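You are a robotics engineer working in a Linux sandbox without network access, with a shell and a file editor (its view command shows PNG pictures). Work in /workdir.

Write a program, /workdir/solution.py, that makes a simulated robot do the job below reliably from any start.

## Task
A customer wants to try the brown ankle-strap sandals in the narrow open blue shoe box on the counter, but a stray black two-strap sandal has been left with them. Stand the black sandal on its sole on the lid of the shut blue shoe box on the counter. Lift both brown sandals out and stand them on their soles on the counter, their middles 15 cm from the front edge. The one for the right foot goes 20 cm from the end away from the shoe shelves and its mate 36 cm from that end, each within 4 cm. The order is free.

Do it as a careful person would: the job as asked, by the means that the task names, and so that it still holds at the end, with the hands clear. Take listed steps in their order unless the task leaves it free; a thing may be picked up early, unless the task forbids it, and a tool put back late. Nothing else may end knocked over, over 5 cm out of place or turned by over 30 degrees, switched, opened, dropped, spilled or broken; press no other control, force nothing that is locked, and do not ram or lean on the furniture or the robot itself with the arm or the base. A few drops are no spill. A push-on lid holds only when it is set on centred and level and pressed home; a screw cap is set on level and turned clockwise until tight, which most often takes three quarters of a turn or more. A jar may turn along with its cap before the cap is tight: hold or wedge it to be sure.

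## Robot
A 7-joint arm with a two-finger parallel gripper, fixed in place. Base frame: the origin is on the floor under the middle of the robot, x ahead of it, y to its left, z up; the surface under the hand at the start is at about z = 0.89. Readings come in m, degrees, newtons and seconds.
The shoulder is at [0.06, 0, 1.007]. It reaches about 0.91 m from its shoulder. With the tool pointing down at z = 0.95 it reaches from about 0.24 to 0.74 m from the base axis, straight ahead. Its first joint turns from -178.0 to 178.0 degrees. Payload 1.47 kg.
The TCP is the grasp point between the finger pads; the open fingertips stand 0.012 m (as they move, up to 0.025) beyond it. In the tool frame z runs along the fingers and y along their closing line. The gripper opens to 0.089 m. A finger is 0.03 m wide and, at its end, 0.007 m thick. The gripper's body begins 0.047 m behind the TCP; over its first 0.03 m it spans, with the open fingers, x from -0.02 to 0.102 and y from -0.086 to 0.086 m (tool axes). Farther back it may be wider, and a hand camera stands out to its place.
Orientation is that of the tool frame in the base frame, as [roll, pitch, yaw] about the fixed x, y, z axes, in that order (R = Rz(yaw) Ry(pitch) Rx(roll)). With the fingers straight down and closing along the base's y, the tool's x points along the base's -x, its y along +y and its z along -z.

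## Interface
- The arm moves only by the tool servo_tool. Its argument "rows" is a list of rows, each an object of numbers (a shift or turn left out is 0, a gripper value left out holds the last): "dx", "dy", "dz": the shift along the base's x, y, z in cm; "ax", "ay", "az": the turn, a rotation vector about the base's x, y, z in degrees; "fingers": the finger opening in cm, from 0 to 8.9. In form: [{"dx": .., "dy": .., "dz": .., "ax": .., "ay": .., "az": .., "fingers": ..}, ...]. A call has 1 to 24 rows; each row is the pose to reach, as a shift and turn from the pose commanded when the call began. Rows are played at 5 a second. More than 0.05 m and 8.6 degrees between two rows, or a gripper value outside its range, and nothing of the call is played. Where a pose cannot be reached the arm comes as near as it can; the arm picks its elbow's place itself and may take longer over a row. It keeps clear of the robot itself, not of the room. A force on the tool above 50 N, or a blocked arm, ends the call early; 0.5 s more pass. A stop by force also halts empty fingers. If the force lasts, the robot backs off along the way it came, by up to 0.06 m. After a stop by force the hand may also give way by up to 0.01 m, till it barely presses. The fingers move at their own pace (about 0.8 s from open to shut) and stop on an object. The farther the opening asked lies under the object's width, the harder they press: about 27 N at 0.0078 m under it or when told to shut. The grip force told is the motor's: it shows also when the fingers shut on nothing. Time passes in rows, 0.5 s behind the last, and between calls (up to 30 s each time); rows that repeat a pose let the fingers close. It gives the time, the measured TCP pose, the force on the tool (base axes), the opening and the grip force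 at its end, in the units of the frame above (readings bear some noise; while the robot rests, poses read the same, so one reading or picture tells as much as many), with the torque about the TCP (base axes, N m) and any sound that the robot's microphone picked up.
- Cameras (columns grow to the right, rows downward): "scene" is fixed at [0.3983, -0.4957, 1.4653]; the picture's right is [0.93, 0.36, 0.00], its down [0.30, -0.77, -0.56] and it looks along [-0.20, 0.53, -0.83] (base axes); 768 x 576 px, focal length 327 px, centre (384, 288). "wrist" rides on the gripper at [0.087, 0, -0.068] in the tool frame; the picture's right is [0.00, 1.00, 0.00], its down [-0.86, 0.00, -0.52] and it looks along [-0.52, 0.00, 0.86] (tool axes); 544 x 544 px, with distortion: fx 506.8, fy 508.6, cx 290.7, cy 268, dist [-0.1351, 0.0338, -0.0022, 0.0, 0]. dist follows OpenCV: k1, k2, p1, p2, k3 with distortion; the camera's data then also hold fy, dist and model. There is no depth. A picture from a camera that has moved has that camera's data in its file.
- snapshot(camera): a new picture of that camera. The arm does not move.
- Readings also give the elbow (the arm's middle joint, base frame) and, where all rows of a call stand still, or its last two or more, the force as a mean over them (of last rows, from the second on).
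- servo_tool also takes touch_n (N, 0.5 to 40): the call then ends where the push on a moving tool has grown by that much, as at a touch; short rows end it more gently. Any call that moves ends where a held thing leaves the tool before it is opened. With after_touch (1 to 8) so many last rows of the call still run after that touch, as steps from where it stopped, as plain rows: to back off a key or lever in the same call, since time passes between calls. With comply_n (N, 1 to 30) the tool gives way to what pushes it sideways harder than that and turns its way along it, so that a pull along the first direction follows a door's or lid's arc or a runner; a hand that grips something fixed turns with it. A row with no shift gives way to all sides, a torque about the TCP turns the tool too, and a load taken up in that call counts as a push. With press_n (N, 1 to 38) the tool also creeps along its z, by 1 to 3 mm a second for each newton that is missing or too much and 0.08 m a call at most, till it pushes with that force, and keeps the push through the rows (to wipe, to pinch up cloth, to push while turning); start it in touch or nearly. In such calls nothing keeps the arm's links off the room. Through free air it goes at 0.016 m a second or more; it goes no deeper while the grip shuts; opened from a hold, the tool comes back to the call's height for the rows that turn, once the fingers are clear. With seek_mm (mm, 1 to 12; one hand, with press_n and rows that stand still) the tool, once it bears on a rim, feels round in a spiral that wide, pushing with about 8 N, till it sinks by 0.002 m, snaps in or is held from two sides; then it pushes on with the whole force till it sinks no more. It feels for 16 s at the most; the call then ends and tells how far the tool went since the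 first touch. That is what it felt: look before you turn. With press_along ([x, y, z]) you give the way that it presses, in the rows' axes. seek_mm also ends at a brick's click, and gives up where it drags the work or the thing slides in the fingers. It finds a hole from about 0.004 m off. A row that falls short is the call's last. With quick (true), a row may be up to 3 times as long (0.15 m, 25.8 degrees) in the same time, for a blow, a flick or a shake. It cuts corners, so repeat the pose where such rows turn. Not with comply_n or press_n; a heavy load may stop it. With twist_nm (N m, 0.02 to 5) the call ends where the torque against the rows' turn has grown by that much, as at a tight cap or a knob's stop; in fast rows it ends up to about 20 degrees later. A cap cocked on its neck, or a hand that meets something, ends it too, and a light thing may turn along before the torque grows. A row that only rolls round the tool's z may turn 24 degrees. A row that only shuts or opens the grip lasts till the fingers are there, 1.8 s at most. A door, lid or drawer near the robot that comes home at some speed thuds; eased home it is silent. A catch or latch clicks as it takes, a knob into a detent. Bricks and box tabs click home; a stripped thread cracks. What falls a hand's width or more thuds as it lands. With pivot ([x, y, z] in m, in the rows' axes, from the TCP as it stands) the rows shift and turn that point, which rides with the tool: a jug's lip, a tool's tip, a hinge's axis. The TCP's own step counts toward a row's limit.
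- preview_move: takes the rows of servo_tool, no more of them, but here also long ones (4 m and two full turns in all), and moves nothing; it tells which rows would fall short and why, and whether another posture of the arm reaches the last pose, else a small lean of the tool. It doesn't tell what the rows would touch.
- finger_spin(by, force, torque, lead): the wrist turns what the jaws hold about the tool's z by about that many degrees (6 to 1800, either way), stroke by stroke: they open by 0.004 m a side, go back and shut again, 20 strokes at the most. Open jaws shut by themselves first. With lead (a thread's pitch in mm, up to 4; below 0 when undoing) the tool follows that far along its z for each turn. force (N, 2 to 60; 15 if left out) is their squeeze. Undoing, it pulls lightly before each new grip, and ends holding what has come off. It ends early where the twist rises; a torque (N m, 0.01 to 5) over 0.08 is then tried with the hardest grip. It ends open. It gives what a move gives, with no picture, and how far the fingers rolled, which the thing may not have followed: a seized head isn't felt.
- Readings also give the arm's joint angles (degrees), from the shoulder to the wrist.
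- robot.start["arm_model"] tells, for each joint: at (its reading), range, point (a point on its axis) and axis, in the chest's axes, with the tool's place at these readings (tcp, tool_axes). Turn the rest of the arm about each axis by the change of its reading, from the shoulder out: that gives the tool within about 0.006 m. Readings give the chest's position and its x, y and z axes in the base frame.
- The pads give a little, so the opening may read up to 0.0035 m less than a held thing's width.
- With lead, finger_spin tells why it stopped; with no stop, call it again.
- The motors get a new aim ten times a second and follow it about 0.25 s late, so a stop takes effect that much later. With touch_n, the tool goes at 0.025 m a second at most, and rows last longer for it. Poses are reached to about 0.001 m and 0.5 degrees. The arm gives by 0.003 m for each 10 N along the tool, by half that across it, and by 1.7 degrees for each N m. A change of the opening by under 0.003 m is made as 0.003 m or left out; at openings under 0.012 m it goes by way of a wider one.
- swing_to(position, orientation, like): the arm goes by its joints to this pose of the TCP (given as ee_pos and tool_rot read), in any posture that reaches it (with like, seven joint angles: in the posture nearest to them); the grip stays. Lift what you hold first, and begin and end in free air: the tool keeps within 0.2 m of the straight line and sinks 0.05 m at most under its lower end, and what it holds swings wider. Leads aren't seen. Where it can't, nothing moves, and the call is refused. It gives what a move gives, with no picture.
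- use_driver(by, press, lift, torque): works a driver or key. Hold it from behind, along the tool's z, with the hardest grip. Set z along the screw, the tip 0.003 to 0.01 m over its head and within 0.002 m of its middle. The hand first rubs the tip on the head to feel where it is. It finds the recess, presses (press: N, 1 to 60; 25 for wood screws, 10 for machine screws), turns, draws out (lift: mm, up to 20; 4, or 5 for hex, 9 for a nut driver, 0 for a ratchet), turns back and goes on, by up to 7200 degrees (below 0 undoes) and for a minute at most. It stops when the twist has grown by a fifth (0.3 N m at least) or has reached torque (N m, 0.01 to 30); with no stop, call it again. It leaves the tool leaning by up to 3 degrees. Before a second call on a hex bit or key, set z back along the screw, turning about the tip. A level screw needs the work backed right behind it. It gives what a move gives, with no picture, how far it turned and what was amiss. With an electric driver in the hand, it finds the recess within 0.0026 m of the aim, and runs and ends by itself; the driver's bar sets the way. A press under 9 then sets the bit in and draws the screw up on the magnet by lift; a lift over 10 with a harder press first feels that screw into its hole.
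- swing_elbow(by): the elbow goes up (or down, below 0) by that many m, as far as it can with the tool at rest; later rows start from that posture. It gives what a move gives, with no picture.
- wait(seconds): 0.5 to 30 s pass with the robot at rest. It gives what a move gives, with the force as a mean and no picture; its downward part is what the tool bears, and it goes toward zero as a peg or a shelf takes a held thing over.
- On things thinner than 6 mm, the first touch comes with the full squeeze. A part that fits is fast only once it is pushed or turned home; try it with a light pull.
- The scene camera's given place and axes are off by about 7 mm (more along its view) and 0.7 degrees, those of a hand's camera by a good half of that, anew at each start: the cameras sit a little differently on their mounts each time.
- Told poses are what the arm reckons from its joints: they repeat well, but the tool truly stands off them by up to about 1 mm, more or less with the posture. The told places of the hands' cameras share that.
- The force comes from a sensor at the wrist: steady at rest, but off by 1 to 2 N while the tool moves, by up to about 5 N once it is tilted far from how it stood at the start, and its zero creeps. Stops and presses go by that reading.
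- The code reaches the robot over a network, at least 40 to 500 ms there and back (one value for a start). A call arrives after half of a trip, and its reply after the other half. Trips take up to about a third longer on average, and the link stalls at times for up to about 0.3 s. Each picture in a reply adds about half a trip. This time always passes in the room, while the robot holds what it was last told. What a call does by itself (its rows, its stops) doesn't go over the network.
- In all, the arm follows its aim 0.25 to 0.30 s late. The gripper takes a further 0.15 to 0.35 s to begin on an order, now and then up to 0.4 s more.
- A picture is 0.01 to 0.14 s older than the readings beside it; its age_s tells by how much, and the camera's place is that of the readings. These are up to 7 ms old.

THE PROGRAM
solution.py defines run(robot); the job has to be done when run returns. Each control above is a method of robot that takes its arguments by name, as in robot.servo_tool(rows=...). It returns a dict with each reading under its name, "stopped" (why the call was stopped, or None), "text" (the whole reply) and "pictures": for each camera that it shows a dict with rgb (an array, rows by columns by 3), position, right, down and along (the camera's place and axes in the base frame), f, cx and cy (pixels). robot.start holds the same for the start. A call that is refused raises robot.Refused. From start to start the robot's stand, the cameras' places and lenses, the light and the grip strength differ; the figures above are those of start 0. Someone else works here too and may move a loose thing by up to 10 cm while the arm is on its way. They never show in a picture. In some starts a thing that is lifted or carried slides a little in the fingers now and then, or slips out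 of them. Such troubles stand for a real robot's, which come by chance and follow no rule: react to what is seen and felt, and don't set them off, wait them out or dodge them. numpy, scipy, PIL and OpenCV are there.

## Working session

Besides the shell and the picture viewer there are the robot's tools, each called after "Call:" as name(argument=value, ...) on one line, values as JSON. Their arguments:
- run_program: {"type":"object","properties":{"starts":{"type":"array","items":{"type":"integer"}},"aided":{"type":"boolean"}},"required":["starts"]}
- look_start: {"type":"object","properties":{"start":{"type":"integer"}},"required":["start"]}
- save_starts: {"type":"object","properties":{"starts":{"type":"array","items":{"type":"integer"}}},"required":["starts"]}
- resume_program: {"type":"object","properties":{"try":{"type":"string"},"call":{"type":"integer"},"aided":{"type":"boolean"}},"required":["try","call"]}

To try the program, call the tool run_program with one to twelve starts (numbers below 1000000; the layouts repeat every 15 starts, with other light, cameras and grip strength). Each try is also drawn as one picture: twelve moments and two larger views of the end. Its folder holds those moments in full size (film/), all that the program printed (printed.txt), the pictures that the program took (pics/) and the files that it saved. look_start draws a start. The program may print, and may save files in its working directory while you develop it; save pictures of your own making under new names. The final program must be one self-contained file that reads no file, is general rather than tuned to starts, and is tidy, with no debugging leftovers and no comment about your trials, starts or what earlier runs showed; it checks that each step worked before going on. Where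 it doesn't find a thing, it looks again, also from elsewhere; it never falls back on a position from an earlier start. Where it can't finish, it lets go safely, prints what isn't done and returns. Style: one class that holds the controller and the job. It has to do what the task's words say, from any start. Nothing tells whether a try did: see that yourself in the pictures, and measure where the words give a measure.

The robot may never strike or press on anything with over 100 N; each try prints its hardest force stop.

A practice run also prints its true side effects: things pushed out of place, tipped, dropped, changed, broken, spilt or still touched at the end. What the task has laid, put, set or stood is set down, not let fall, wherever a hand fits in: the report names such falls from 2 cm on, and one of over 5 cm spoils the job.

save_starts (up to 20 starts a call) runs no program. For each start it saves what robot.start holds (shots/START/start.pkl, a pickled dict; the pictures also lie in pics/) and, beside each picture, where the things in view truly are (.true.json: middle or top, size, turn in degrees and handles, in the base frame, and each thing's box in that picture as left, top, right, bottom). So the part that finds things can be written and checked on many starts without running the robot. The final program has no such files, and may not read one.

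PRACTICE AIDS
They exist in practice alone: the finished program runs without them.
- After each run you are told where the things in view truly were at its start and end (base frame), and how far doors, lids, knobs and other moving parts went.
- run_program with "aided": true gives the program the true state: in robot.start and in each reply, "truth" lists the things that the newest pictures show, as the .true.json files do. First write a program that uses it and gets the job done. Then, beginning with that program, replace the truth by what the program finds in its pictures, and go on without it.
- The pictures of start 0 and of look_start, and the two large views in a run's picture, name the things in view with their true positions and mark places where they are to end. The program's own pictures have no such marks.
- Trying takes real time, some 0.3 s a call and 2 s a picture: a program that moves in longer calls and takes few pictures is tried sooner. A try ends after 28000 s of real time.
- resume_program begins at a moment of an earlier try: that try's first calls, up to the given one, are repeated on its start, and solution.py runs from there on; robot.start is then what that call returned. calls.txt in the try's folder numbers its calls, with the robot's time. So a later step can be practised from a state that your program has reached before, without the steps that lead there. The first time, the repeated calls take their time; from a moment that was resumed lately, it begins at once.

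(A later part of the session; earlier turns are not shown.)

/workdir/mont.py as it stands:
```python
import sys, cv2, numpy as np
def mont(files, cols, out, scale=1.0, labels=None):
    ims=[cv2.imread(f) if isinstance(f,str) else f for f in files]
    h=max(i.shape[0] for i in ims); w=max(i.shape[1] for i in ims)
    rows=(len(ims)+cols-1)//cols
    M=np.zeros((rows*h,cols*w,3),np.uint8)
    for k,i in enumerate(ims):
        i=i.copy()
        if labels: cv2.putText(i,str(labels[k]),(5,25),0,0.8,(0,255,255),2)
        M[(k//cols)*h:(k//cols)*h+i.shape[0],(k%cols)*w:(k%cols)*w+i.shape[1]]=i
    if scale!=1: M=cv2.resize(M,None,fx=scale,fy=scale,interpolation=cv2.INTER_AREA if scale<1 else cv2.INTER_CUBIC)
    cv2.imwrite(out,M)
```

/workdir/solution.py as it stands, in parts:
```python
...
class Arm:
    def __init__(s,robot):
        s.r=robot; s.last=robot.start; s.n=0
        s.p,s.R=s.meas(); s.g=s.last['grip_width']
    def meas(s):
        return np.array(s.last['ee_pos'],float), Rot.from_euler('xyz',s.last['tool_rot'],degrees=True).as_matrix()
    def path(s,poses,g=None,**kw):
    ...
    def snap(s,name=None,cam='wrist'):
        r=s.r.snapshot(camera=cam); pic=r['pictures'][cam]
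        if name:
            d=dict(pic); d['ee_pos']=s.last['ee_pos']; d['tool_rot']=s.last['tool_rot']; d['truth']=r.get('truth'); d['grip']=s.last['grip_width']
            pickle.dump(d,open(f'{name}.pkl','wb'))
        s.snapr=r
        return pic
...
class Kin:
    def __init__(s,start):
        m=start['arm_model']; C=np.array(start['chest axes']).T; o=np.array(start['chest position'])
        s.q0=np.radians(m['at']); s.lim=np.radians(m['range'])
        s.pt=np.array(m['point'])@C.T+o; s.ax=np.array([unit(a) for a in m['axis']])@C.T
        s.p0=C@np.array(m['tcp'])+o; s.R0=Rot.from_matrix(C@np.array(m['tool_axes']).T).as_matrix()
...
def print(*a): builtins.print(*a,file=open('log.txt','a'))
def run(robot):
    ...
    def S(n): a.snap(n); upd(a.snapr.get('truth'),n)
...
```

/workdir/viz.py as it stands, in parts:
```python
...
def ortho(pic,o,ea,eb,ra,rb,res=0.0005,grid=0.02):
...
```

```bash
cd /workdir
cat > sol.py <<'E'
"""Sort the sandals at the shoe counter.

The hand camera sorts its pixels by material, and models of the boxes and the sandals are fitted to
several such pictures. Each sandal is then looked at, gripped, carried and set down by touch, and
looked at again, until all three stand where they belong. Lengths are in m, poses are 4 x 4 matrices.
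"""
from types import SimpleNamespace

import cv2
import numpy as np
from scipy.spatial.transform import Rotation

X, Y, Z = np.eye(3)
inv = np.linalg.inv

# The job and the counter, whose wood begins behind a metal trim.
TOP = 0.89
TRIM = 0.03
FROM_FRONT = 0.15
FROM_END = {"right": 0.20, "left": 0.36}

# Boxes: length, width and height.
BOXES = {"open box": (0.300, 0.146, 0.100), "shut box": (0.307, 0.175, 0.098)}

# Sandals, for the left foot: x runs to the toe, y to the outer side and z up from the sole.
# The outline gives x and the outer and inner y, in thousandths of the length.
OUTLINE = np.array([
    (-500, -12, -12), (-485, 32, -52), (-445, 71, -89), (-405, 93, -107), (-324, 109, -115),
    (-243, 115, -115), (-162, 121, -109), (-81, 130, -101), (0, 140, -105), (81, 152, -126),
    (162, 160, -150), (243, 156, -162), (324, 134, -160), (405, 91, -138), (445, 55, -115),
    (485, 0, -73), (500, -40, -40)]) / 1000
# A strap has its x, width, outer and inner y, rear and front height and skew. The ankle ring has
# its x, half length, half width and height.
SANDALS = {
    "brown": dict(length=0.249, heel=0.015, sole=0.009, waist=-0.012,
                  straps=[(0.059, 0.036, 0.039, -0.040, 0.040, 0.034, 0.07)],
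                  ring=(-0.0775, 0.040, 0.028, 0.046)),
    "black": dict(length=0.235, heel=0.014, sole=0.009, waist=-0.036,
                  straps=[(0.056, 0.031, 0.038, -0.038, 0.038, 0.033, 0.07),
                          (0.006, 0.035, 0.034, -0.025, 0.050, 0.045, 0.05)],
                  ring=None),
}

# Colours against the counter's wood, as (log brightness, log red/green, log green/blue):
# material, share, mean, spread and correlations.
COLOURS = [
    ("wood", 0.85, (-0.04, 0.00, 0.00), (0.19, 0.020, 0.039), (-0.49, -0.32, 0.53)),
    ("wood", 0.15, (-0.63, 0.05, 0.10), (0.27, 0.036, 0.060), (-0.80, -0.64, 0.74)),
    ("carpet", 0.3, (-0.37, -0.05, -0.05), (0.16, 0.028, 0.033), (-0.23, -0.50, 0.10)),
    ("rust", 0.42, (-0.71, 0.38, 0.62), (0.21, 0.054, 0.150), (-0.75, -0.47, 0.73)),
    ("rust", 0.58, (-1.69, 0.63, 0.83), (0.31, 0.086, 0.205), (-0.74, 0.35, 0.15)),
    ("tan", 0.72, (-0.50, 0.25, 0.37), (0.19, 0.035, 0.096), (-0.67, -0.48, 0.72)),
    ("tan", 0.28, (-1.43, 0.41, 0.45), (0.42, 0.089, 0.140), (-0.77, -0.18, 0.62)),
    ("brown", 0.58, (-0.90, 0.11, -0.03), (0.32, 0.087, 0.109), (-0.84, -0.80, 0.95)),
    ("brown", 0.42, (-1.56, 0.25, 0.15), (0.29, 0.058, 0.091), (-0.23, 0.02, 0.75)),
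    ("black", 1.0, (-1.31, -0.14, -0.32), (0.37, 0.036, 0.038), (-0.45, -0.29, 0.57)),
    ("blue", 0.48, (-0.45, -0.24, -0.48), (0.17, 0.020, 0.030), (0.07, 0.28, 0.44)),
    ("blue", 0.52, (-1.43, -0.14, -0.40), (0.30, 0.060, 0.087), (-0.18, 0.01, 0.83)),
    ("grey", 0.69, (-0.24, -0.16, -0.27), (0.28, 0.018, 0.024), (-0.44, -0.51, 0.42)),
    ("grey", 0.31, (-1.27, -0.09, -0.18), (0.50, 0.034, 0.046), (-0.53, -0.58, 0.64)),
    ("other", 1.0, (-1.00, 0.00, 0.00), (1.00, 0.600, 0.800), (0.00, 0.00, 0.00)),
]
# How much each material speaks for a part of a model. Those not named count -1.
PARTS = {
    "counter": dict(wood=1),
    "card": dict(blue=1, black=0.3, rust=0, tan=0, brown=0, other=-0.5),
    "lining": dict(grey=0.4, rust=0.2, tan=0.2, brown=0.2, black=0, other=0, blue=-0.5),
    "brown bed": dict(rust=1, tan=0.2, brown=-0.3, other=0),
    "brown strap": dict(brown=1, rust=-0.4, tan=-0.2, black=-0.3, other=0),
    "brown edge": dict(wood=0.1, tan=0.1, brown=0, carpet=0, other=0, rust=-0.3),
    "brown sole": dict(brown=0.6, black=0.2, other=0),
    "black bed": dict(tan=1, rust=0.2, brown=-0.3, other=0),
    "black strap": dict(black=1, brown=-0.2, grey=-0.7, blue=-0.7, other=0),
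    "black edge": dict(black=0.5, brown=0.2, grey=-0.2, carpet=0, other=0, tan=-0.5),
    "black sole": dict(black=0.6, brown=0, grey=-0.5, other=0),
}

# Pictures are straightened onto a square of this size and focal length, in pixels.
SIZE, FOCAL = 600, 480.0
# Edges of an open finger that the camera sees: x, y from the pad and z, for both ends, in mm.
FINGER_EDGES = np.array([
    [(13.5, 0, 11.7), (-12.5, 0, 11.5)], [(-13.8, 0, 6.5), (-14.2, 0, -9.5)],
    [(15, 2, 12.2), (15, 7, 12.2)], [(15, 7.8, 10), (15, 8, 2)]]) / 1000
# The hand's body, motor, camera, camera arm and wrist, as lowest and highest corners, in mm.
HAND = np.array([
    [(-36, -52, -160), (36, 52, -47)], [(-68, -18, -122), (-30, 18, -83)],
    [(78, -17, -98), (113, 17, -64)], [(30, -12, -130), (90, 12, -88)],
    [(-44, -58, -320), (44, 44, -160)]]) / 1000
OPEN = 0.089
CRUISE = TOP + 0.25


def unit(vector):
    return np.asarray(vector, float) / np.linalg.norm(vector)


def frame(origin=(0, 0, 0), turn=(0, 0, 0)):
    """The pose, or stack of poses, with this origin and rotation vector."""
    origin, turn = np.broadcast_arrays(np.array(origin, float), np.array(turn, float))
    pose = np.zeros(origin.shape[:-1] + (4, 4))
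    pose[..., :3, :3] = Rotation.from_rotvec(turn.copy()).as_matrix()
    pose[..., :3, 3] = origin
    pose[..., 3, 3] = 1
    return pose


def aimed(origin, z, y):
    """The pose with this z axis and a y axis as near to y as can be."""
    z, x = unit(z), unit(np.cross(y, z))
    return np.vstack([np.c_[x, np.cross(z, x), z, origin], [0, 0, 0, 1]])


def apply(pose, points):
    return points @ pose[:3, :3].T + pose[:3, 3]


def change(start, end):
    """The shift and the rotation vector that lead from one pose to another."""
    return end[:3, 3] - start[:3, 3], Rotation.from_matrix(end[:3, :3] @ start[:3, :3].T).as_rotvec()


def apart(start, end):
    """The distance and the angle, in degrees, between two poses."""
    shift, turn = change(start, end)
    return np.linalg.norm(shift), np.degrees(np.linalg.norm(turn))


def between(start, end, step, degrees):
    """Evenly spaced poses on the straight way, without the start."""
    shift, turn = change(start, end)
    count = int(max(np.array(apart(start, end)) / (step, degrees))) + 1
    share = np.arange(1, count + 1)[:, None] / count
    return list(frame(start[:3, 3] + share * shift, share * turn) @ frame(-start[:3, 3]) @ start)


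def raised(pose, height):
    return frame(Z * max(0, height - pose[2, 3])) @ pose


class SandalJob:
    def __init__(self, robot):
        self.robot = robot
        self.random = np.random.default_rng(0)
        self.state = robot.start
        self.aim = self.tool
        self.mount_error = np.eye(4)
        self.wood = None
        self.counter = None
        self.held = None
        self.things = {name: self.new_box(name) for name in BOXES}
        self.things.update(black=self.new_sandal("black", "black", 1),
                           left=self.new_sandal("left", "brown", 1),
                           right=self.new_sandal("right", "brown", -1))
        ticks = np.arange(-0.95, 0.95, 0.004)
        self.cells = np.stack(np.broadcast_arrays(ticks[None], ticks[:, None], TOP), -1)
        self.clutter = np.zeros(self.cells.shape[:2], bool)

    # ---------------------------------------------------------------- models

    @staticmethod
    def mesh(patches, side=1):
        """Cut (part, grid of points, seen from both sides) patches into small flat pieces."""
        quads, parts, both = [], [], []
        for part, grid, two_sided in patches:
            corners = np.stack([grid[:-1, :-1], grid[1:, :-1], grid[1:, 1:], grid[:-1, 1:]], 2)
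            quads.append(corners.reshape(-1, 4, 3)[:, ::side] * (1, side, 1))
            parts += [list(PARTS).index(part)] * len(quads[-1])
            both += [two_sided] * len(quads[-1])
        quads = np.vstack(quads).astype(np.float32)
        areas = np.cross(quads[:, 2] - quads[:, 0], quads[:, 3] - quads[:, 1]) / 2
        return SimpleNamespace(quads=quads, points=quads.mean(1), areas=areas,
                               parts=np.array(parts, np.float32), both=np.array(both))

    @staticmethod
    def sheet(first, last, step):
        """The grid of points that spans two lines of points."""
        count = int(np.ceil(np.linalg.norm(last - first, axis=1).max() / step)) + 1
        return np.linspace(first, last, count, axis=1)

    def box_patches(self, name, step):
        length, width, height = BOXES[name]
        corners = np.array([(1, -1, 0), (1, 1, 0), (-1, 1, 0), (-1, -1, 0)]) * (length / 2, width / 2, 0)
        outer = np.vstack([self.sheet(corners[[i - 1]], corners[[i]], step)[0] for i in range(4)])
        inner = outer * (1 - 0.004 / length, 1 - 0.004 / width, 1)
        floor = self.sheet(*[self.sheet(corners[[a]], corners[[b]], step)[0] for a, b in ((3, 0), (2, 1))], step)
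        rim, band = height * Z, (height - 0.012) * Z
        patches = [("card", self.sheet(outer, outer + rim, step))]
        if name == "shut box":
            patches += [("card", floor + rim)]
        else:
            patches += [("card", self.sheet(outer + rim, inner + rim, step)),
                        ("card", self.sheet(inner + rim, inner + band, step)),
                        ("lining", self.sheet(inner + band, inner, step)), ("lining", floor + 0.002 * Z)]
        return [(part, grid, False) for part, grid in patches]

    def sandal_patches(self, kind, step):
        shape = SANDALS[kind]
        even = np.linspace(0, 1, int(shape["length"] / step))
        along = 0.65 * (even - 0.5) - 0.175 * np.cos(np.pi * even)
        outer, inner = [np.c_[along, np.interp(along, OUTLINE[:, 0], y), 0 * along] * shape["length"]
                        for y in OUTLINE.T[1:]]
        top = np.interp(along, (-0.25, 0.1), (shape["heel"], shape["sole"]))[:, None] * Z
        inset = np.minimum(0.0015, (outer - inner) / 2) * Y
        around = np.vstack([inner, outer[::-1]])
        patches = [(kind + " bed", self.sheet(inner + inset + top, outer - inset + top, step), False),
                   (kind + " sole", self.sheet(outer, inner, step), False),
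                   (kind + " edge", self.sheet(around, around + np.vstack([top, top[::-1]]), step), False)]
        bands = []
        arc = np.linspace(0, np.pi, int(0.12 / step))
        for x, width, y_out, y_in, rear, front, skew in shape["straps"]:
            y = (y_out + y_in) / 2 + (y_out - y_in) / 2 * np.sign(np.cos(arc)) * abs(np.cos(arc)) ** 0.85
            rise = abs(np.sin(arc)) ** 0.85
            bands.append([np.c_[x + end * width - skew * y, y, shape["sole"] + (height - shape["sole"]) * rise]
                          for end, height in ((-0.5, rear), (0.5, front))])
        if shape["ring"]:
            x, half_length, half_width, height = shape["ring"]
            arc = np.linspace(0, 2 * np.pi, int(0.22 / step))
            ring = np.c_[x + half_length * np.cos(arc), half_width * np.sin(arc), height + 0 * arc]
            bands.append([ring - 0.0045 * Z, ring + 0.0045 * Z])
            for y in (half_width, -half_width):
                post = np.linspace((x + 0.0115, y, 0.012), (x - 0.0055, y, height), int(0.04 / step) + 1)
                bands.append([post - 0.0055 * X, post + 0.0055 * X])
        return patches + [(kind + " strap", self.sheet(*band, step), True) for band in bands]

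    def new_box(self, name):
        fine, coarse = [self.mesh(self.box_patches(name, step)) for step in (0.007, 0.025)]
        return SimpleNamespace(name=name, kind="box", fine=fine, coarse=coarse, pose=None)

    def new_sandal(self, name, kind, side):
        """A sandal for the left foot (side 1) or the right foot (side -1)."""
        fine, coarse = [self.mesh(self.sandal_patches(kind, step), side) for step in (0.004, 0.011)]
        halves = [fine.quads[end * fine.points[:, 0] > 0].reshape(-1, 3) for end in (1, -1)]
        return SimpleNamespace(name=name, kind=kind, side=side, fine=fine, coarse=coarse, pose=None,
                               blocks=np.array([(half.min(0), half.max(0)) for half in halves]))

    @staticmethod
    def fingertip(opening):
        """How far the fingers stand out beyond the TCP."""
        return np.interp(opening, (0.02, 0.04, 0.06, 0.075, OPEN), (0.025, 0.024, 0.021, 0.0174, 0.0123))

    def fingers(self, opening):
        """Both fingers as blocks: tip, middle and knuckle."""
        pad, tip = opening / 2, self.fingertip(opening)
        blocks = np.array([[(-0.015, pad, tip - 0.012), (0.015, pad + 0.0075, tip)],
                           [(-0.015, pad, tip - 0.038), (0.015, pad + 0.015, tip - 0.012)],
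                           [(-0.017, pad, -0.075), (0.017, pad + 0.04, tip - 0.038)]])
        return np.vstack([blocks, np.sort(blocks * (1, -1, 1), axis=1)])

    # ---------------------------------------------------------------- pictures

    @property
    def tool(self):
        turn = Rotation.from_euler("xyz", self.state["tool_rot"], degrees=True)
        return frame(self.state["ee_pos"], turn.as_rotvec())

    def snapshot(self):
        """A straightened picture of the hand camera, with the fingers marked as hiding the room."""
        picture = self.robot.snapshot(camera="wrist")["pictures"]["wrist"]
        lens = np.array([[picture["f"], 0, picture["cx"]], [0, picture["fy"], picture["cy"]], [0, 0, 1]])
        ideal = np.array([[FOCAL, 0, SIZE / 2], [0, FOCAL, SIZE / 2], [0, 0, 1]])
        source = cv2.initUndistortRectifyMap(lens, np.array(picture["dist"], float), None, ideal,
                                             (SIZE, SIZE), cv2.CV_32FC1)
        rgb = cv2.GaussianBlur(picture["rgb"].astype(np.float32), (0, 0), 0.8)
        depth = cv2.remap(np.full(rgb.shape[:2], 9, np.float32), *source, cv2.INTER_NEAREST)
        camera = aimed(picture["position"], picture["along"], picture["down"]) @ self.mount_error
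        view = SimpleNamespace(camera=camera, tool=self.tool, scores=None,
                               rgb=cv2.remap(rgb, *source, cv2.INTER_LINEAR, borderMode=cv2.BORDER_REPLICATE))
        for block in self.fingers(self.state["grip_width"]):
            corners = np.stack(np.meshgrid(*block.T), -1).reshape(-1, 3)
            pixels = self.project(view, apply(view.tool, corners))[0]
            cv2.fillConvexPoly(depth, cv2.convexHull(pixels.astype(np.int32)), 0)
        view.depth = cv2.erode(depth, np.ones((9, 9)), borderValue=0)
        return view

    @staticmethod
    def project(view, points):
        """The pixels and the depths of points."""
        local = apply(inv(view.camera), points).astype(np.float32)
        depth = np.maximum(local[..., 2], 0.01)
        return local[..., :2] / depth[..., None] * FOCAL + SIZE / 2, depth

    @staticmethod
    def sample(image, pixels):
        pixels = np.asarray(pixels, np.float32)
        return cv2.remap(image, np.atleast_2d(pixels[..., 0]), np.atleast_2d(pixels[..., 1]),
                         cv2.INTER_LINEAR).reshape(pixels.shape[:-1])

    def maximise(self, score, spread, rounds, count):
        """The offset from zero with the best score, by the cross-entropy method."""
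        mean, covariance = np.zeros(len(spread)), np.diag(np.square(spread))
        for _ in range(rounds):
            trials = self.random.multivariate_normal(mean, covariance, count, method="eigh")
            trials[0] = mean
            best = trials[np.argsort(-score(trials))[:count // 6]] - mean
            covariance = 0.35 * covariance + 0.65 * best.T @ best / len(best)
            mean = mean + best.mean(0)
        return mean

    def calibrate(self, views):
        """Find how the camera sits on its mount from the outline of the dark, open fingers."""
        image = np.log(np.max([view.rgb.mean(2) for view in views], 0) + 20)
        ends = np.vstack([(FINGER_EDGES + Y * OPEN / 2) * (1, side, 1) for side in (1, -1)])
        points = np.linspace(ends[:, 0], ends[:, 1], 12)[1:-1].reshape(-1, 3)
        inside = np.sign(points) * Y * (OPEN / 2 + 0.003) - 0.005 * Z
        further = points + np.tile(ends[:, 1] - ends[:, 0], (10, 1)) / 100
        view = views[0]
        here, there, inside = [self.project(view, apply(view.tool, p))[0] for p in (points, further, inside)]
        outward = (there - here)[:, ::-1] * (-1, 1)
        outward *= np.sign(np.sum(outward * (here - inside), 1))[:, None] / np.hypot(*outward.T)[:, None]
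        local = np.c_[apply(inv(view.camera) @ view.tool, points), np.ones(len(points))]
        error, spread = np.zeros(6), np.array([0.003] * 3 + [0.005] * 3)
        for blur in (8, 3, 1):
            soft = cv2.GaussianBlur(image, (0, 0), blur)

            def score(trials):
                trials = trials + error
                seen = local @ inv(frame(trials[:, :3], trials[:, 3:])).transpose(0, 2, 1)
                pixels = seen[..., :2] / seen[..., 2:3] * FOCAL + SIZE / 2
                step = self.sample(soft, pixels + blur * outward) - self.sample(soft, pixels - blur * outward)
                return step.mean(1) - 0.003 * np.sum((trials / spread) ** 2, 1)

            error = error + self.maximise(score, spread * blur / 8, 25, 120)
        error = frame(error[:3], error[3:])
        self.mount_error = self.mount_error @ error
        for view in views:
            view.camera = view.camera @ error

    def tones(self, rgb):
        red, green, blue = np.moveaxis(np.log((rgb + 3) / (self.wood + 3)), -1, 0)
        return np.stack([(red + green + blue) / 3, red - green, green - blue], -1)

    def measure_wood(self, views):
        """The counter is the warmest large area in sight; its colour tells the light."""
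        pixels = np.vstack([view.rgb[::4, ::4][view.depth[::4, ::4] > 0] for view in views])
        warmth = pixels[:, 0] - pixels[:, 2]
        low, high = np.percentile(warmth, (88, 95))
        self.wood = np.median(pixels[(warmth >= low) & (warmth <= high)], 0)
        for _ in range(3):
            self.wood = np.median(pixels[(abs(self.tones(pixels)) < (0.5, 0.05, 0.09)).all(1)], 0)

    def scores(self, view):
        """For each part of the models, a picture of how well each pixel suits it."""
        if view.scores is None:
            tones = self.tones(view.rgb).reshape(-1, 3).T
            chances = []
            for _, share, mean, spread, (a, b, c) in COLOURS:
                covariance = np.array([[1, a, b], [a, 1, c], [b, c, 1]]) * np.outer(spread, spread)
                whiten = inv(np.linalg.cholesky(covariance)).astype(np.float32)
                off = np.square(whiten @ (tones - np.float32(mean)[:, None])).sum(0)
                chances.append(share * np.linalg.det(whiten) / np.square(np.square(1 + off / 5)))
            votes = np.float32([[part.get(colour[0], -1) for colour in COLOURS] for part in PARTS.values()])
            view.scores = (votes @ np.array(chances) / sum(chances)).reshape(-1, SIZE, SIZE)
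        return view.scores

    def render(self, view, thing, pose):
        """The depth picture of a thing."""
        mesh, image = thing.fine, np.full((SIZE, SIZE), 9, np.float32)
        facing = np.sum((apply(inv(pose), view.camera[:3, 3]) - mesh.points) * mesh.areas, 1) > 0
        pixels, depths = self.project(view, apply(pose, mesh.quads[facing | mesh.both]))
        keep = (depths.min(1) > 0.02) & (abs(pixels.mean(1) - SIZE / 2).max(1) < 0.6 * SIZE)
        corners, depths = np.round(pixels[keep] * 16).astype(np.int32), depths[keep].mean(1)
        for i in np.argsort(-depths):
            cv2.fillConvexPoly(image, corners[i], float(depths[i]), shift=4)
        return image

    def known(self, but=None):
        return [thing for name, thing in self.things.items() if thing.pose is not None and name != but]

    def clear_sight(self, view, name):
        """How far each pixel sees past the other things. Pixels of other sandals are spoken for."""
        depth = view.depth
        for other in self.known(but=name):
            image = self.render(view, other, other.pose)
            depth = np.minimum(depth, image) if other.kind == "box" else depth * (image > 8)
        return depth

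    # ---------------------------------------------------------------- fitting

    def match(self, mesh, poses, views, sights, shown=None):
        """For each pose, the pixels that speak for it less those against it, and the pixels covered."""
        total, covered = 0, 0
        for i, (view, sight) in enumerate(zip(views, sights)):
            keep = slice(None) if shown is None else shown[i]
            points, areas = mesh.points[keep], mesh.areas[keep]
            if len(points) == 0:
                continue
            local = (inv(view.camera) @ poses).astype(np.float32)
            x, y, depth = np.moveaxis(local[:, :3, :3] @ points.T + local[:, :3, 3:], 1, 0)
            facing = inv(local)[:, :3, 3] @ areas.T - np.sum(points * areas, 1)
            scale = FOCAL / np.maximum(depth, 0.02)
            column, row = [np.clip(value * scale + SIZE / 2, 0, SIZE - 1) for value in (x, y)]
            weight = np.maximum(facing, -facing * mesh.both[keep]) * scale * scale * scale / FOCAL
            weight *= (depth > 0.02) & (depth < cv2.remap(sight, column, row, cv2.INTER_NEAREST) + 0.008)
            votes = cv2.remap(self.scores(view).reshape(-1, SIZE), column, row + mesh.parts[keep] * SIZE,
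                              cv2.INTER_LINEAR)
            total, covered = total + np.sum(weight * votes, 1), covered + weight.sum(1)
        return total + np.zeros(len(poses)), covered + np.zeros(len(poses))

    def unhidden(self, thing, pose, views):
        """For each view, the pieces of a thing that it doesn't hide itself."""
        shown = []
        for view in views:
            pixels, depths = self.project(view, apply(pose, thing.fine.points))
            nearest = cv2.dilate(self.render(view, thing, pose), np.ones((3, 3)))
            shown.append(depths < self.sample(nearest, pixels) + 0.004)
        return shown

    def judge(self, thing, pose, views, sights):
        """The fit at a pose: its score in pixels, and that as a share of the pixels covered."""
        total, covered = self.match(thing.fine, pose[None], views, sights, self.unhidden(thing, pose, views))
        return SimpleNamespace(thing=thing, pose=pose, score=total[0], quality=total[0] / (covered[0] + 500))

    def improve(self, thing, mesh, pose, views, sights, size, rounds):
        """Climb to the best pose within about size (m) of the given one."""
        spread = size * np.array((1, 1, 0, 0, 0, 7) if thing.kind == "box" else (1, 1, 1, 22, 9, 9))
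        shown = self.unhidden(thing, pose, views) if mesh is thing.fine else None
        best = self.maximise(lambda trials: self.match(mesh, pose @ frame(trials[:, :3], trials[:, 3:]),
                                                       views, sights, shown)[0], spread, rounds, 60)
        return pose @ frame(best[:3], best[3:])

    def refine(self, thing, pose, views, sights):
        for size in (0.005, 0.002):
            pose = self.improve(thing, thing.fine, pose, views, sights, size, 14)
        return self.judge(thing, pose, views, sights)

    def guesses(self, thing, view, sight, count):
        """Poses at rest that put some piece of the thing on some pixel of that piece's colour."""
        mesh = thing.coarse
        pieces = np.zeros(count, int)
        part_scores = self.scores(view)[:, ::3, ::3]
        parts, rows, columns = np.nonzero((part_scores > 0.5) & (sight[::3, ::3] > 0)
                                          & np.isin(np.arange(len(PARTS)), mesh.parts)[:, None, None])
        if len(parts) < 20:
            return np.zeros((0, 4, 4))
        pick = self.random.integers(len(parts), size=count)
        for part in np.unique(parts):
            chosen = parts[pick] == part
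            pieces[chosen] = self.random.choice(np.flatnonzero(mesh.parts == part), chosen.sum())
        poses, support = frame(turn=self.random.uniform(0, 2 * np.pi, (count, 1)) * Z), np.zeros(count)
        if thing.kind != "box":
            roll = self.random.choice((0, 0, 1, -1, 2), count) * np.pi / 2 + self.random.normal(0, 0.15, count)
            pitch = self.random.normal(0, 1, count) * self.random.choice((0.03, 0.3), count)
            poses = poses @ frame(turn=pitch[:, None] * Y) @ frame(turn=roll[:, None] * X)
            support = self.random.choice((0, 0, 0.05, 0.1), count)
        offsets = np.einsum("nij,nj->ni", poses[:, :3, :3], mesh.points[pieces])
        heights = TOP + support - (poses[:, 2, :3] @ mesh.quads[:, 0].T).min(1) + offsets[:, 2]
        rays = np.c_[3 * columns[pick] - SIZE / 2, 3 * rows[pick] - SIZE / 2, np.full(count, FOCAL)]
        rays, eye = rays @ view.camera[:3, :3].T, view.camera[:3, 3]
        poses[:, :3, 3] = eye + rays * ((heights - eye[2]) / np.minimum(rays[:, 2], -1))[:, None] - offsets
        middles = apply(inv(self.counter), poses[:, :3, 3])
        return poses[(middles[:, 0] * self.from_end > -0.03) & (middles[:, 1] > -0.03)]

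    def search(self, thing, views, sights):
        """The best fit of a thing anywhere in these views, or None."""
        count = (2000 if thing.kind == "box" else 15000) // len(views)
        poses = np.vstack([self.guesses(thing, view, sight, count) for view, sight in zip(views, sights)])
        if len(poses) == 0:
            return None
        totals = np.concatenate([self.match(thing.coarse, batch, views, sights)[0]
                                 for batch in np.array_split(poses, len(poses) // 300 + 1)])
        seeds = []
        for pose in poses[np.argsort(-totals)[:300]]:
            if len(seeds) < 12 and all(np.any(np.array(apart(pose, seed)) > (0.04, 30)) for seed in seeds):
                seeds.append(pose)
        seeds = np.array([self.improve(thing, thing.coarse, seed, views, sights, 0.012, 14) for seed in seeds])
        best = seeds[np.argsort(-self.match(thing.coarse, seeds, views, sights)[0])[:2]]
        return max((self.refine(thing, pose, views, sights) for pose in best), key=lambda fit: fit.score)

    def top_view(self, views, sights):
        """For each cell of the counter's plane, whether it was seen and whether it showed bare wood."""
        seen, wood = False, False
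        for view, sight in zip(views, sights):
            pixels, depths = self.project(view, self.cells)
            visible = self.sample(cv2.erode(sight, np.ones((7, 7))), pixels) > depths + 0.01
            seen, wood = seen | visible, wood | (visible & (self.sample(self.scores(view)[0], pixels) > 0))
        return seen, wood

    def find_counter(self, views):
        """Put the counter's frame on its front corner in reach: x along the front edge, y to the back."""
        seen, wood = self.top_view(views, [view.depth for view in views])
        wood = cv2.morphologyEx(wood.astype(np.uint8), cv2.MORPH_OPEN, np.ones((5, 5))) > 0
        if wood.sum() < 2000:
            return False
        points, best = self.cells[wood], (0, None)
        for angle in np.radians(np.arange(0, 360, 0.5)):
            pose = frame(TOP * Z, angle * Z)
            depths = points @ pose[:3, 1]
            front = np.percentile(depths, 0.2)
            straight = np.sum(depths < front + 0.008)
            if front > 0.05 and straight > best[0]:
                best = straight, pose @ frame((front - TRIM) * Y)
        if best[1] is None:
            return False
        along, depth, _ = np.moveaxis(apply(inv(best[1]), self.cells), -1, 0)
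        strip = (depth > TRIM + 0.02) & (depth < 0.25)
        for inward in (1, -1):
            end = np.percentile(inward * along[wood & strip], 0.3)
            inside, outside = [strip & (abs(inward * along - end - offset) < 0.015) for offset in (0.025, -0.025)]
            card = self.top_view_card(views)[outside].mean() if outside.any() else 1
            if wood[inside].mean() > 0.8 and seen[outside].mean() > 0.6 and card < 0.3:
                self.counter, self.from_end = best[1] @ frame(inward * end * X), inward
                return True
        return False

    def top_view_card(self, views):
        return np.any([self.sample(self.scores(view)[1], self.project(view, self.cells)[0]) > 0.5 for view in views], 0)
E
cat > off.py <<'E'
import sys,time,glob,pickle
import numpy as np, cv2
import sol
from sol import *
from mont import mont
np.set_printoptions(precision=4, suppress=True, linewidth=160)
L=lambda p:pickle.load(open(p,'rb'))
RUNS=sorted(glob.glob('runs/006_*')+glob.glob('runs/007_*'),key=lambda s:int(s.split('start')[1]))
U=unit([1,1,0]); V=unit([1,-1,0])
class Fake:
    def __init__(s,run): s.run=run; s.start=L(f"shots/{run.split('start')[1]}/start.pkl")
    def snapshot(s,camera): return {'pictures':{'wrist':s.pic}}
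def view(J,n):
    p=L(f'{J.robot.run}/{n}.pkl'); J.robot.pic=p; J.state=dict(ee_pos=p['ee_pos'],tool_rot=p['tool_rot'],grip_width=p['grip']); v=J.snapshot(); v.truth=p['truth']; return v
def origin(run):
    t=[t for t in L(f'{run}/k0.pkl')['truth'] if 'harbour' in t['name']][0]; O=np.array(t['centre'])-.61*U-.19*V; O[2]=.89; return O
def setup(run):
    J=SandalJob(Fake(run)); S=[view(J,f's{i}') for i in range(4)]; J.calibrate(S); J.measure_wood(S); return J,S
def overlay(J,v,fits):
    im=(255*(v.rgb[...,::-1].clip(0,255)/255)**.7).astype(np.uint8).copy(); im[v.depth==0]//=2
    for th,pose in fits:
        d=J.render(v,th,pose); e=cv2.morphologyEx(np.minimum(d,2),cv2.MORPH_GRADIENT,np.ones((2,2)))>.009
        im[e]={'left':(0,255,0),'right':(255,0,255),'black':(0,255,255)}.get(th.name,(255,255,0))
    return im
def centre(th,pose):
    return apply(pose,Z*(.026 if th.kind!='box' else BOXES[th.name][2]/2))
def err(J,fit,truth):
    th=fit.thing; key={'open box':'harbour','shut box':'lid','black':'black two'}.get(th.name,'walnut ankle')
    c=centre(th,fit.pose); T=[t for t in truth if key in t['name'] and 'centre' in t]
    if not T: return np.full(5,np.nan)
    t=min(T,key=lambda t:np.linalg.norm(c-t['centre'])); d=(c-t['centre'])*1e3
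    yaw=np.degrees(np.arctan2(fit.pose[1,0],fit.pose[0,0]))-t['yaw']; m=90 if th.kind=='box' else 360
    return np.array([d@U,d@V,d[2],(yaw+m/2)%m-m/2,np.degrees(np.arccos(min(1,fit.pose[2,2])))-t.get('tilt',0)])
E
cat > t.py <<'E'
from off import *
for r in RUNS:
    t=time.time(); J,S=setup(r); t1=time.time(); ok=J.find_counter(S); t2=time.time(); O=origin(r); d=J.counter[:3,3]-O
    out=[]
    for n in BOXES:
        th=J.things[n]; f=J.search(th,S,[J.clear_sight(v,n) for v in S]); th.pose=f.pose; out.append((err(J,f,S[2].truth)[[0,1,3]].round(1),round(f.quality,2)))
    print(r[9:],(J.mount_error[:3,3]*1e3).round(1),ok,J.from_end,np.round([d@U*1e3,d@V*1e3,np.degrees(np.arctan2(J.counter[1,1],J.counter[0,1]))+45],1),*out,np.round([t1-t,t2-t1,time.time()-t2],1))
E
python t.py
```

```text
start1 [-0.2  0.9 -5.5] True -1 [12.5  9.5  0.5] (array([ 1.8, -2.9,  0.1]), np.float64(0.21)) (array([-1.9, -1.8, -0.1]), np.float64(0.81)) [0.1 0.5 1.4]
start2 [ -1.1  -2.  -12.2] True -1 [15.3  8.   0. ] (array([ 3. , -0.2,  0.1]), np.float64(0.21)) (array([2.4, 5.7, 0.5]), np.float64(0.79)) [0.1 0.4 1.3]
start3 [ 2.8  0.6 -3.3] True -1 [11.8  9.   0.5] (array([ 1.2, -1.2,  0.1]), np.float64(0.2)) (array([ 0.5, -2.7, -0.3]), np.float64(0.83)) [0.1 0.4 1.4]
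start4 [ 2.  -7.   5.3] True -1 [10.5  9.4  0.5] (array([ 2.5, -0.6, -0.2]), np.float64(0.2)) (array([ 0.7, -1.2, -0.2]), np.float64(0.83)) [0.1 0.5 1.5]
start5 [ 2.7  1.1 -3.9] True -1 [ 5.8  5.3 -0.5] (array([0.7, 8.5, 0.2]), np.float64(0.24)) (array([ 4.8, 15.2,  0.9]), np.float64(0.83)) [0.1 0.4 1.4]
start6 [2.9 0.1 2.9] True -1 [10.4 11.8  0.5] (array([ 3. ,  1.4, -0. ]), np.float64(0.21)) (array([ 4.3,  1.9, -0.1]), np.float64(0.85)) [0.1 0.5 1.5]
start7 [1.3 2.2 0.1] True -1 [11.8  7.3  0. ] (array([ 1.7, -1.7,  0.1]), np.float64(0.21)) (array([-1. , -1.8, -0.2]), np.float64(0.78)) [0.1 0.5 1.4]
start8 [ 0.5 -1.8 -7.9] True -1 [12.5  8.   0. ] (array([-0.4, -0.1, -0.1]), np.float64(0.21)) (array([-2.2,  6.4, -0. ]), np.float64(0.79)) [0.1 0.4 1.4]
start9 [-2.1  2.3  3.2] True -1 [ 7.8 11.7  0.5] (array([1.1, 1.6, 0.2]), np.float64(0.22)) (array([ 1.3,  0.9, -0. ]), np.float64(0.84)) [0.1 0.5 1.4]
start10 [ 1.2 -1.5  1. ] True -1 [ 9.9 10.1  0.5] (array([ 2.3, -0. ,  0.3]), np.float64(0.21)) (array([-0. , -1.2,  0.1]), np.float64(0.83)) [0.1 0.4 1.4]
start11 [-0.5 -1.1  0.5] True -1 [12.5  8.   0. ] (array([2. , 1.5, 0.2]), np.float64(0.23)) (array([1.8, 8.1, 0.3]), np.float64(0.82)) [0.1 0.4 1.5]
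start12 [-0.3 -3.9  6.7] True -1 [9.  7.3 0. ] (array([ 0. ,  0.1, -0. ]), np.float64(0.21)) (array([-1.3,  1.1, -0.2]), np.float64(0.82)) [0.1 0.6 1.7]
start13 [1.  0.3 1.6] True -1 [11.1 11.8  0.5] (array([4.3, 2.8, 0.4]), np.float64(0.24)) (array([5.3, 9.4, 0.4]), np.float64(0.81)) [0.1 0.6 1.7]
start14 [ 2.6 -5.1  6.3] True -1 [13.7  9.9  0.5] (array([2.6, 0.4, 0.3]), np.float64(0.21)) (array([ 1.5,  7. , -0.2]), np.float64(0.81)) [0.1 0.4 1.5]
start15 [ 1.5  0.6 -8.9] True -1 [11.1  9.4  0. ] (array([2.2, 1.9, 0.1]), np.float64(0.2)) (array([ 2.3,  1.2, -0.1]), np.float64(0.84)) [0.1 0.5 1.8]
start16 [3.1 1.8 4.9] True -1 [ 6.1 10.1  0. ] (array([-0. ,  2.1,  0.2]), np.float64(0.21)) (array([-1. ,  1.4,  0.2]), np.float64(0.82)) [0.1 0.5 1.6]
```

```bash
cd /workdir && cat > t.py <<'E'
from off import *
import viz
print([t for t in L('runs/007_start8/s0.pkl')['truth'] if 'counter' in t['name']])
ims=[]
for r in (RUNS[4],RUNS[9]):
    J,S=setup(r); ok=J.find_counter(S); O=origin(r); fits=[]
    for n in BOXES:
        th=J.things[n]; f=J.search(th,S,[J.clear_sight(v,n) for v in S]); th.pose=f.pose; fits.append((th,f.pose))
    ims+=[overlay(J,v,fits) for v in S[2:]]
    p=L(f'{r}/s0.pkl'); ims.append(viz.ortho(p,O,U,V,(-.05,.25),(-.05,.25)))
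mont(ims,3,'v/a.png')
E
python t.py
```

```text
[{'name': 'stock counter', 'top': [1.004, -0.141, 0.89], 'size': [1.94, 0.74], 'yaw': -135.0}]
```

View /workdir/v/a.png

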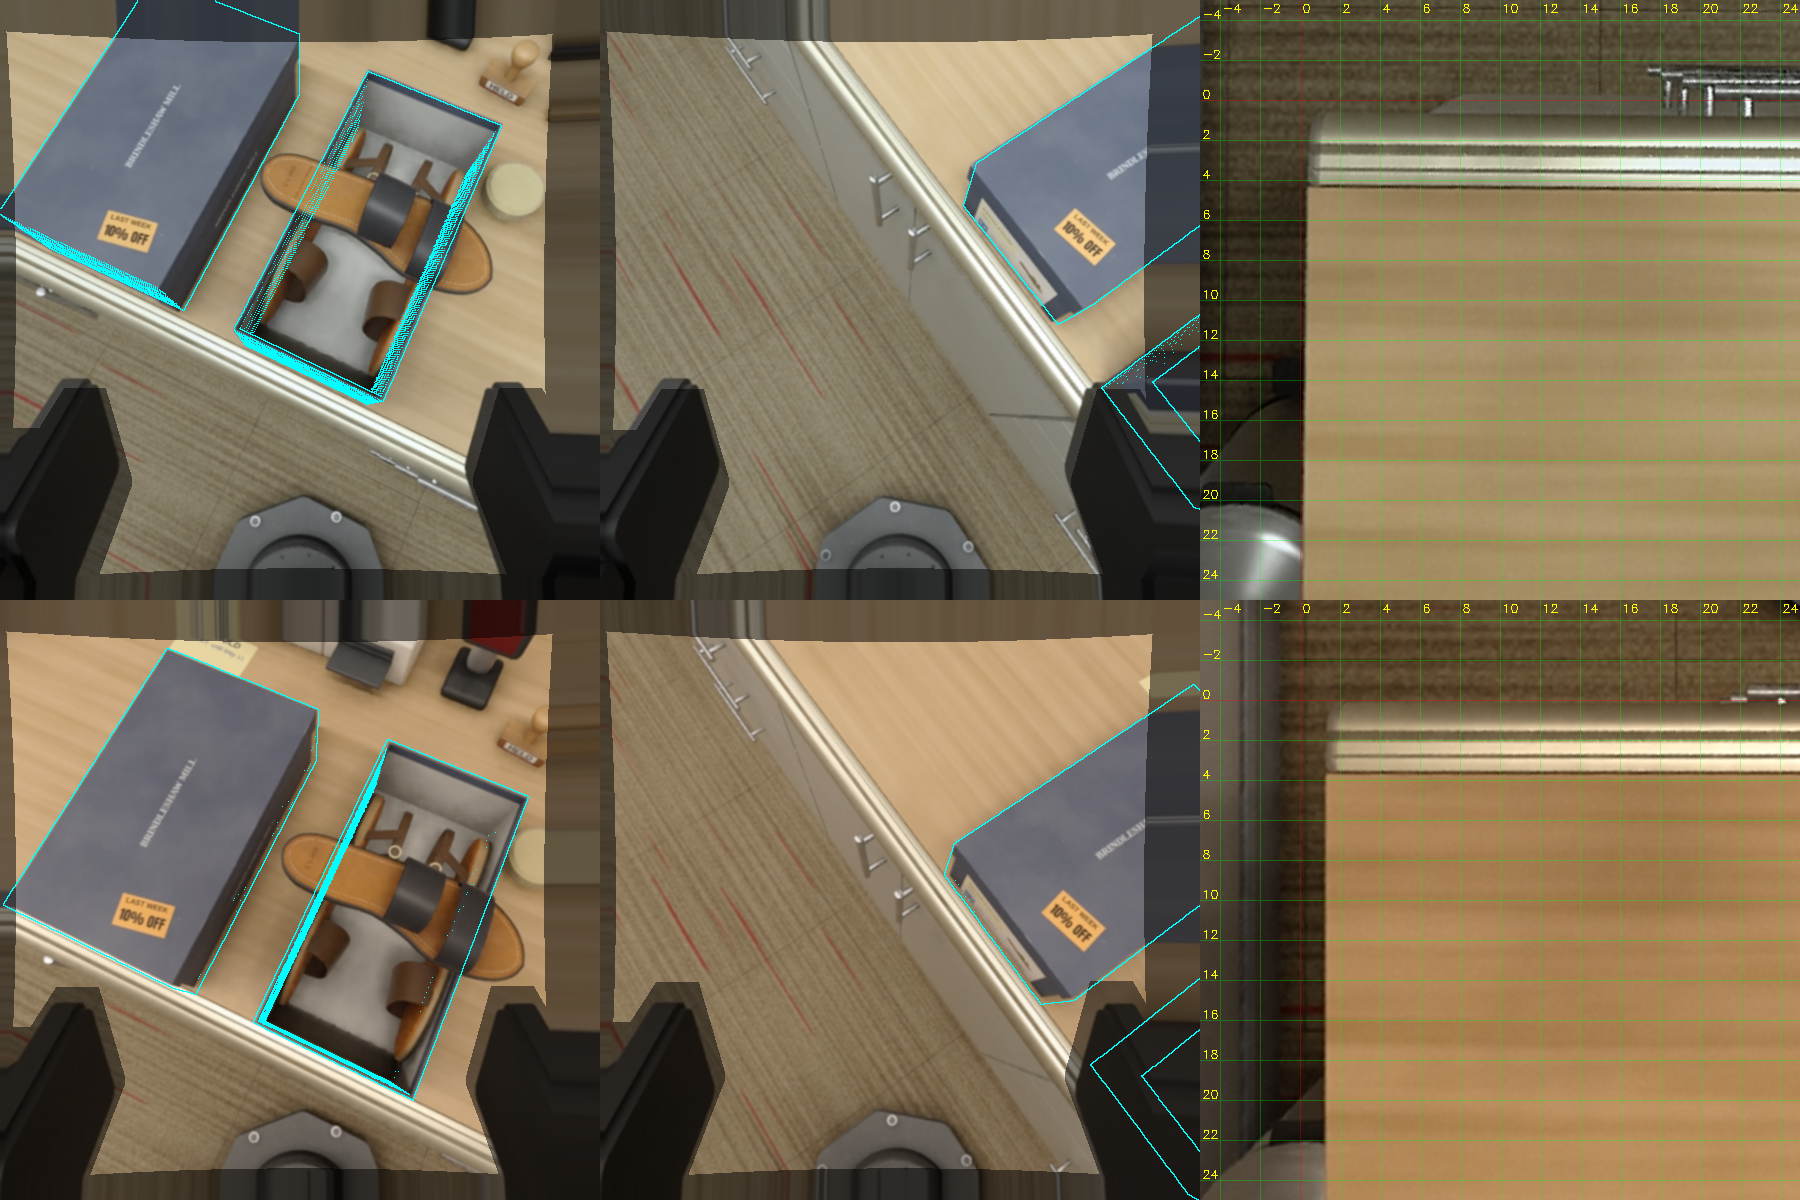

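```bash
cd /workdir && sed -i 's/^TRIM = 0.03$/TRIM = 0.037/; s/(0.015, pad + 0.015, tip - 0.012)/(0.015, pad + 0.018, tip - 0.012)/' sol.py && cat > t.py <<'E'
from off import *
from multiprocessing import Pool
def one(r):
    cv2.setNumThreads(1)
    J,S=setup(r); J.find_counter(S); T=J.things; out=[]; tt=time.time()
    def si(vs,n): return [J.clear_sight(v,n) for v in vs]
    for n in BOXES: T[n].pose=J.search(T[n],S,si(S,n)).pose
    def rec(tag,f,vs,extra=0): out.append((tag,np.r_[err(J,f,vs[0].truth),f.quality,f.score/1e3,extra]))
    f=J.search(T['black'],S,si(S,'black')); rec('blackS',f,S[2:])
    K=[view(J,n) for n in ('k0','k1')]
    f=J.search(T['black'],K,si(K,'black')); rec('black',f,K); T['black'].pose=f.pose
    f=J.refine(T['open box'],T['open box'].pose,K,si(K,'open box')); rec('open',f,K); T['open box'].pose=f.pose
    K=[view(J,'k2')]; s=si(K,'black'); q=J.judge(T['black'],T['black'].pose,K,s).quality; rec('blackpre',J.refine(T['black'],T['black'].pose,K,s),K,q)
    T['black'].pose=None
    K=[view(J,'k5')]; f=J.refine(T['shut box'],T['shut box'].pose,K,si(K,'shut box')); rec('shut',f,K);  T['shut box'].pose=f.pose
    f=J.search(T['black'],K,si(K,'black')); rec('blacklid',f,K); T['black'].pose=f.pose
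    A=[view(J,n) for n in ('Aa','Ab')]; s=si(A,'left')
    f=J.search(T['left'],A,s); g=J.refine(T['right'],f.pose,A,s); rec('left',f,A,g.score/f.score); T['left'].pose=f.pose
    K=[view(J,'A0')]; s=si(K,'left'); q=J.judge(T['left'],f.pose,K,s).quality; f=J.refine(T['left'],f.pose,K,s); rec('leftpre',f,K,q)
    s=si(A,'right'); f=J.search(T['right'],A,s); g=J.refine(T['left'],f.pose,A,s); rec('rightA',f,A,g.score/f.score); T['left'].pose=None
    A=[view(J,n) for n in ('Ba','Bb')]; s=si(A,'right')
    f=J.search(T['right'],A,s); g=J.refine(T['left'],f.pose,A,s); rec('right',f,A,g.score/f.score)
    A=[view(J,n) for n in ('e0','e1','e2')]; s=si(A,'right')
    for a,b in (('left','right'),('right','left')):
        f=J.search(T[a],A,s); g=J.refine(T[b],f.pose,A,s); rec(a+'E',f,A,g.score/f.score)
    out.append(('time',np.full(8,time.time()-tt)))
    return out
R=Pool(2).map(one,RUNS)
for i,(tag,_) in enumerate(R[0]):
    a=np.array([r[i][1] for r in R]); print(tag.ljust(9),'mean',np.nanmean(a,0).round(2),'\n     sd',np.nanstd(a,0).round(2),'max',np.nanmax(abs(a),0).round(1),'minq',a[:,5].min().round(2),a[:,7].min().round(2))
E
export OMP_NUM_THREADS=1 OPENBLAS_NUM_THREADS=1; time python t.py
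```

```text
blackS    mean [ 0.19  0.35  0.13 -0.17  5.06  0.69 19.01  0.  ] 
     sd [1.69 2.25 1.5  0.67 1.74 0.03 1.85 0.  ] max [ 4.   7.6  3.3  1.3  8.9  0.8 22.1  0. ] minq 0.65 0.0
black     mean [-0.26  1.8   0.6  -0.48  1.38  0.77 43.67  0.  ] 
     sd [0.9  1.31 0.64 0.2  0.57 0.02 1.44 0.  ] max [ 1.8  5.   2.1  0.7  2.6  0.8 46.3  0. ] minq 0.73 0.0
open      mean [-0.34 -0.24 -0.    0.23  0.    0.26 39.02  0.  ] 
     sd [1.47 1.81 0.   0.34 0.   0.01 1.75 0.  ] max [ 3.2  5.2  0.   0.8  0.   0.3 41.3  0. ] minq 0.24 0.0
blackpre  mean [-1.61  0.91  1.93 -0.14  2.95  0.75 58.79  0.71] 
     sd [1.18 0.9  1.31 0.34 1.03 0.02 2.54 0.04] max [ 4.   2.7  3.6  0.9  4.9  0.8 63.3  0.8] minq 0.7 0.63
shut      mean [  1.13   0.22 -35.     0.04   0.     0.71  66.42   0.  ] 
     sd [1.42 2.41 0.   0.17 0.   0.01 2.98 0.  ] max [ 3.4  8.7 35.   0.4  0.   0.7 72.   0. ] minq 0.69 0.0
blacklid  mean [-0.82  1.46  3.79  0.16  3.25  0.76 20.03  0.  ] 
     sd [1.19 1.34 1.59 0.3  1.76 0.03 0.84 0.  ] max [ 3.6  5.4  8.4  1.   8.1  0.8 21.6  0. ] minq 0.68 0.0
left      mean [ 0.5  -1.32  1.38 -0.38  0.79  0.6  23.15  0.84] 
     sd [1.02 1.57 0.92 0.16 0.35 0.01 1.   0.01] max [ 2.3  3.2  2.6  0.6  1.5  0.6 25.1  0.9] minq 0.58 0.83
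leftpre   mean [ 3.75 -1.85  4.04  1.15  0.63  0.78 35.89  0.74] 
     sd [1.01 1.16 0.72 0.23 0.39 0.01 1.49 0.03] max [ 5.6  4.   5.3  1.7  1.3  0.8 38.1  0.8] minq 0.77 0.7
rightA    mean [ 16.7  -55.9   -8.07  34.59   1.95   0.25   4.5    0.87] 
     sd [ 28.36  50.93  10.39 105.07   5.14   0.13   3.28   0.28] max [ 67.1 120.4  30.9 179.8  14.    0.4   8.8   1.7] minq 0.05 0.52
right     mean [-0.14 -1.15  1.65  0.59  1.05  0.57 22.21  0.84] 
     sd [0.91 1.12 0.63 0.24 0.39 0.02 1.33 0.01] max [ 1.9  3.3  2.5  0.8  1.7  0.6 24.3  0.9] minq 0.53 0.83
leftE     mean [-0.38 -1.15  0.76  0.27  2.28  0.7  47.94  0.92] 
     sd [0.96 1.41 0.56 0.54 1.36 0.04 1.96 0.17] max [ 2.2  3.6  2.1  1.5  5.3  0.7 51.   1.2] minq 0.62 0.82
rightE    mean [ 0.39 -1.39  0.17  0.34  1.79  0.77 58.38  0.82] 
     sd [1.17 1.14 0.65 0.3  0.33 0.02 2.7  0.  ] max [ 2.6  2.8  1.6  0.9  2.4  0.8 62.1  0.8] minq 0.74 0.82
time      mean [9.77 9.77 9.77 9.77 9.77 9.77 9.77 9.77] 
     sd [0.33 0.33 0.33 0.33 0.33 0.33 0.33 0.33] max [10.3 10.3 10.3 10.3 10.3 10.3 10.3 10.3] minq 9.22 9.22
real	1m23.774s
user	2m40.122s
sys	0m1.621s
```

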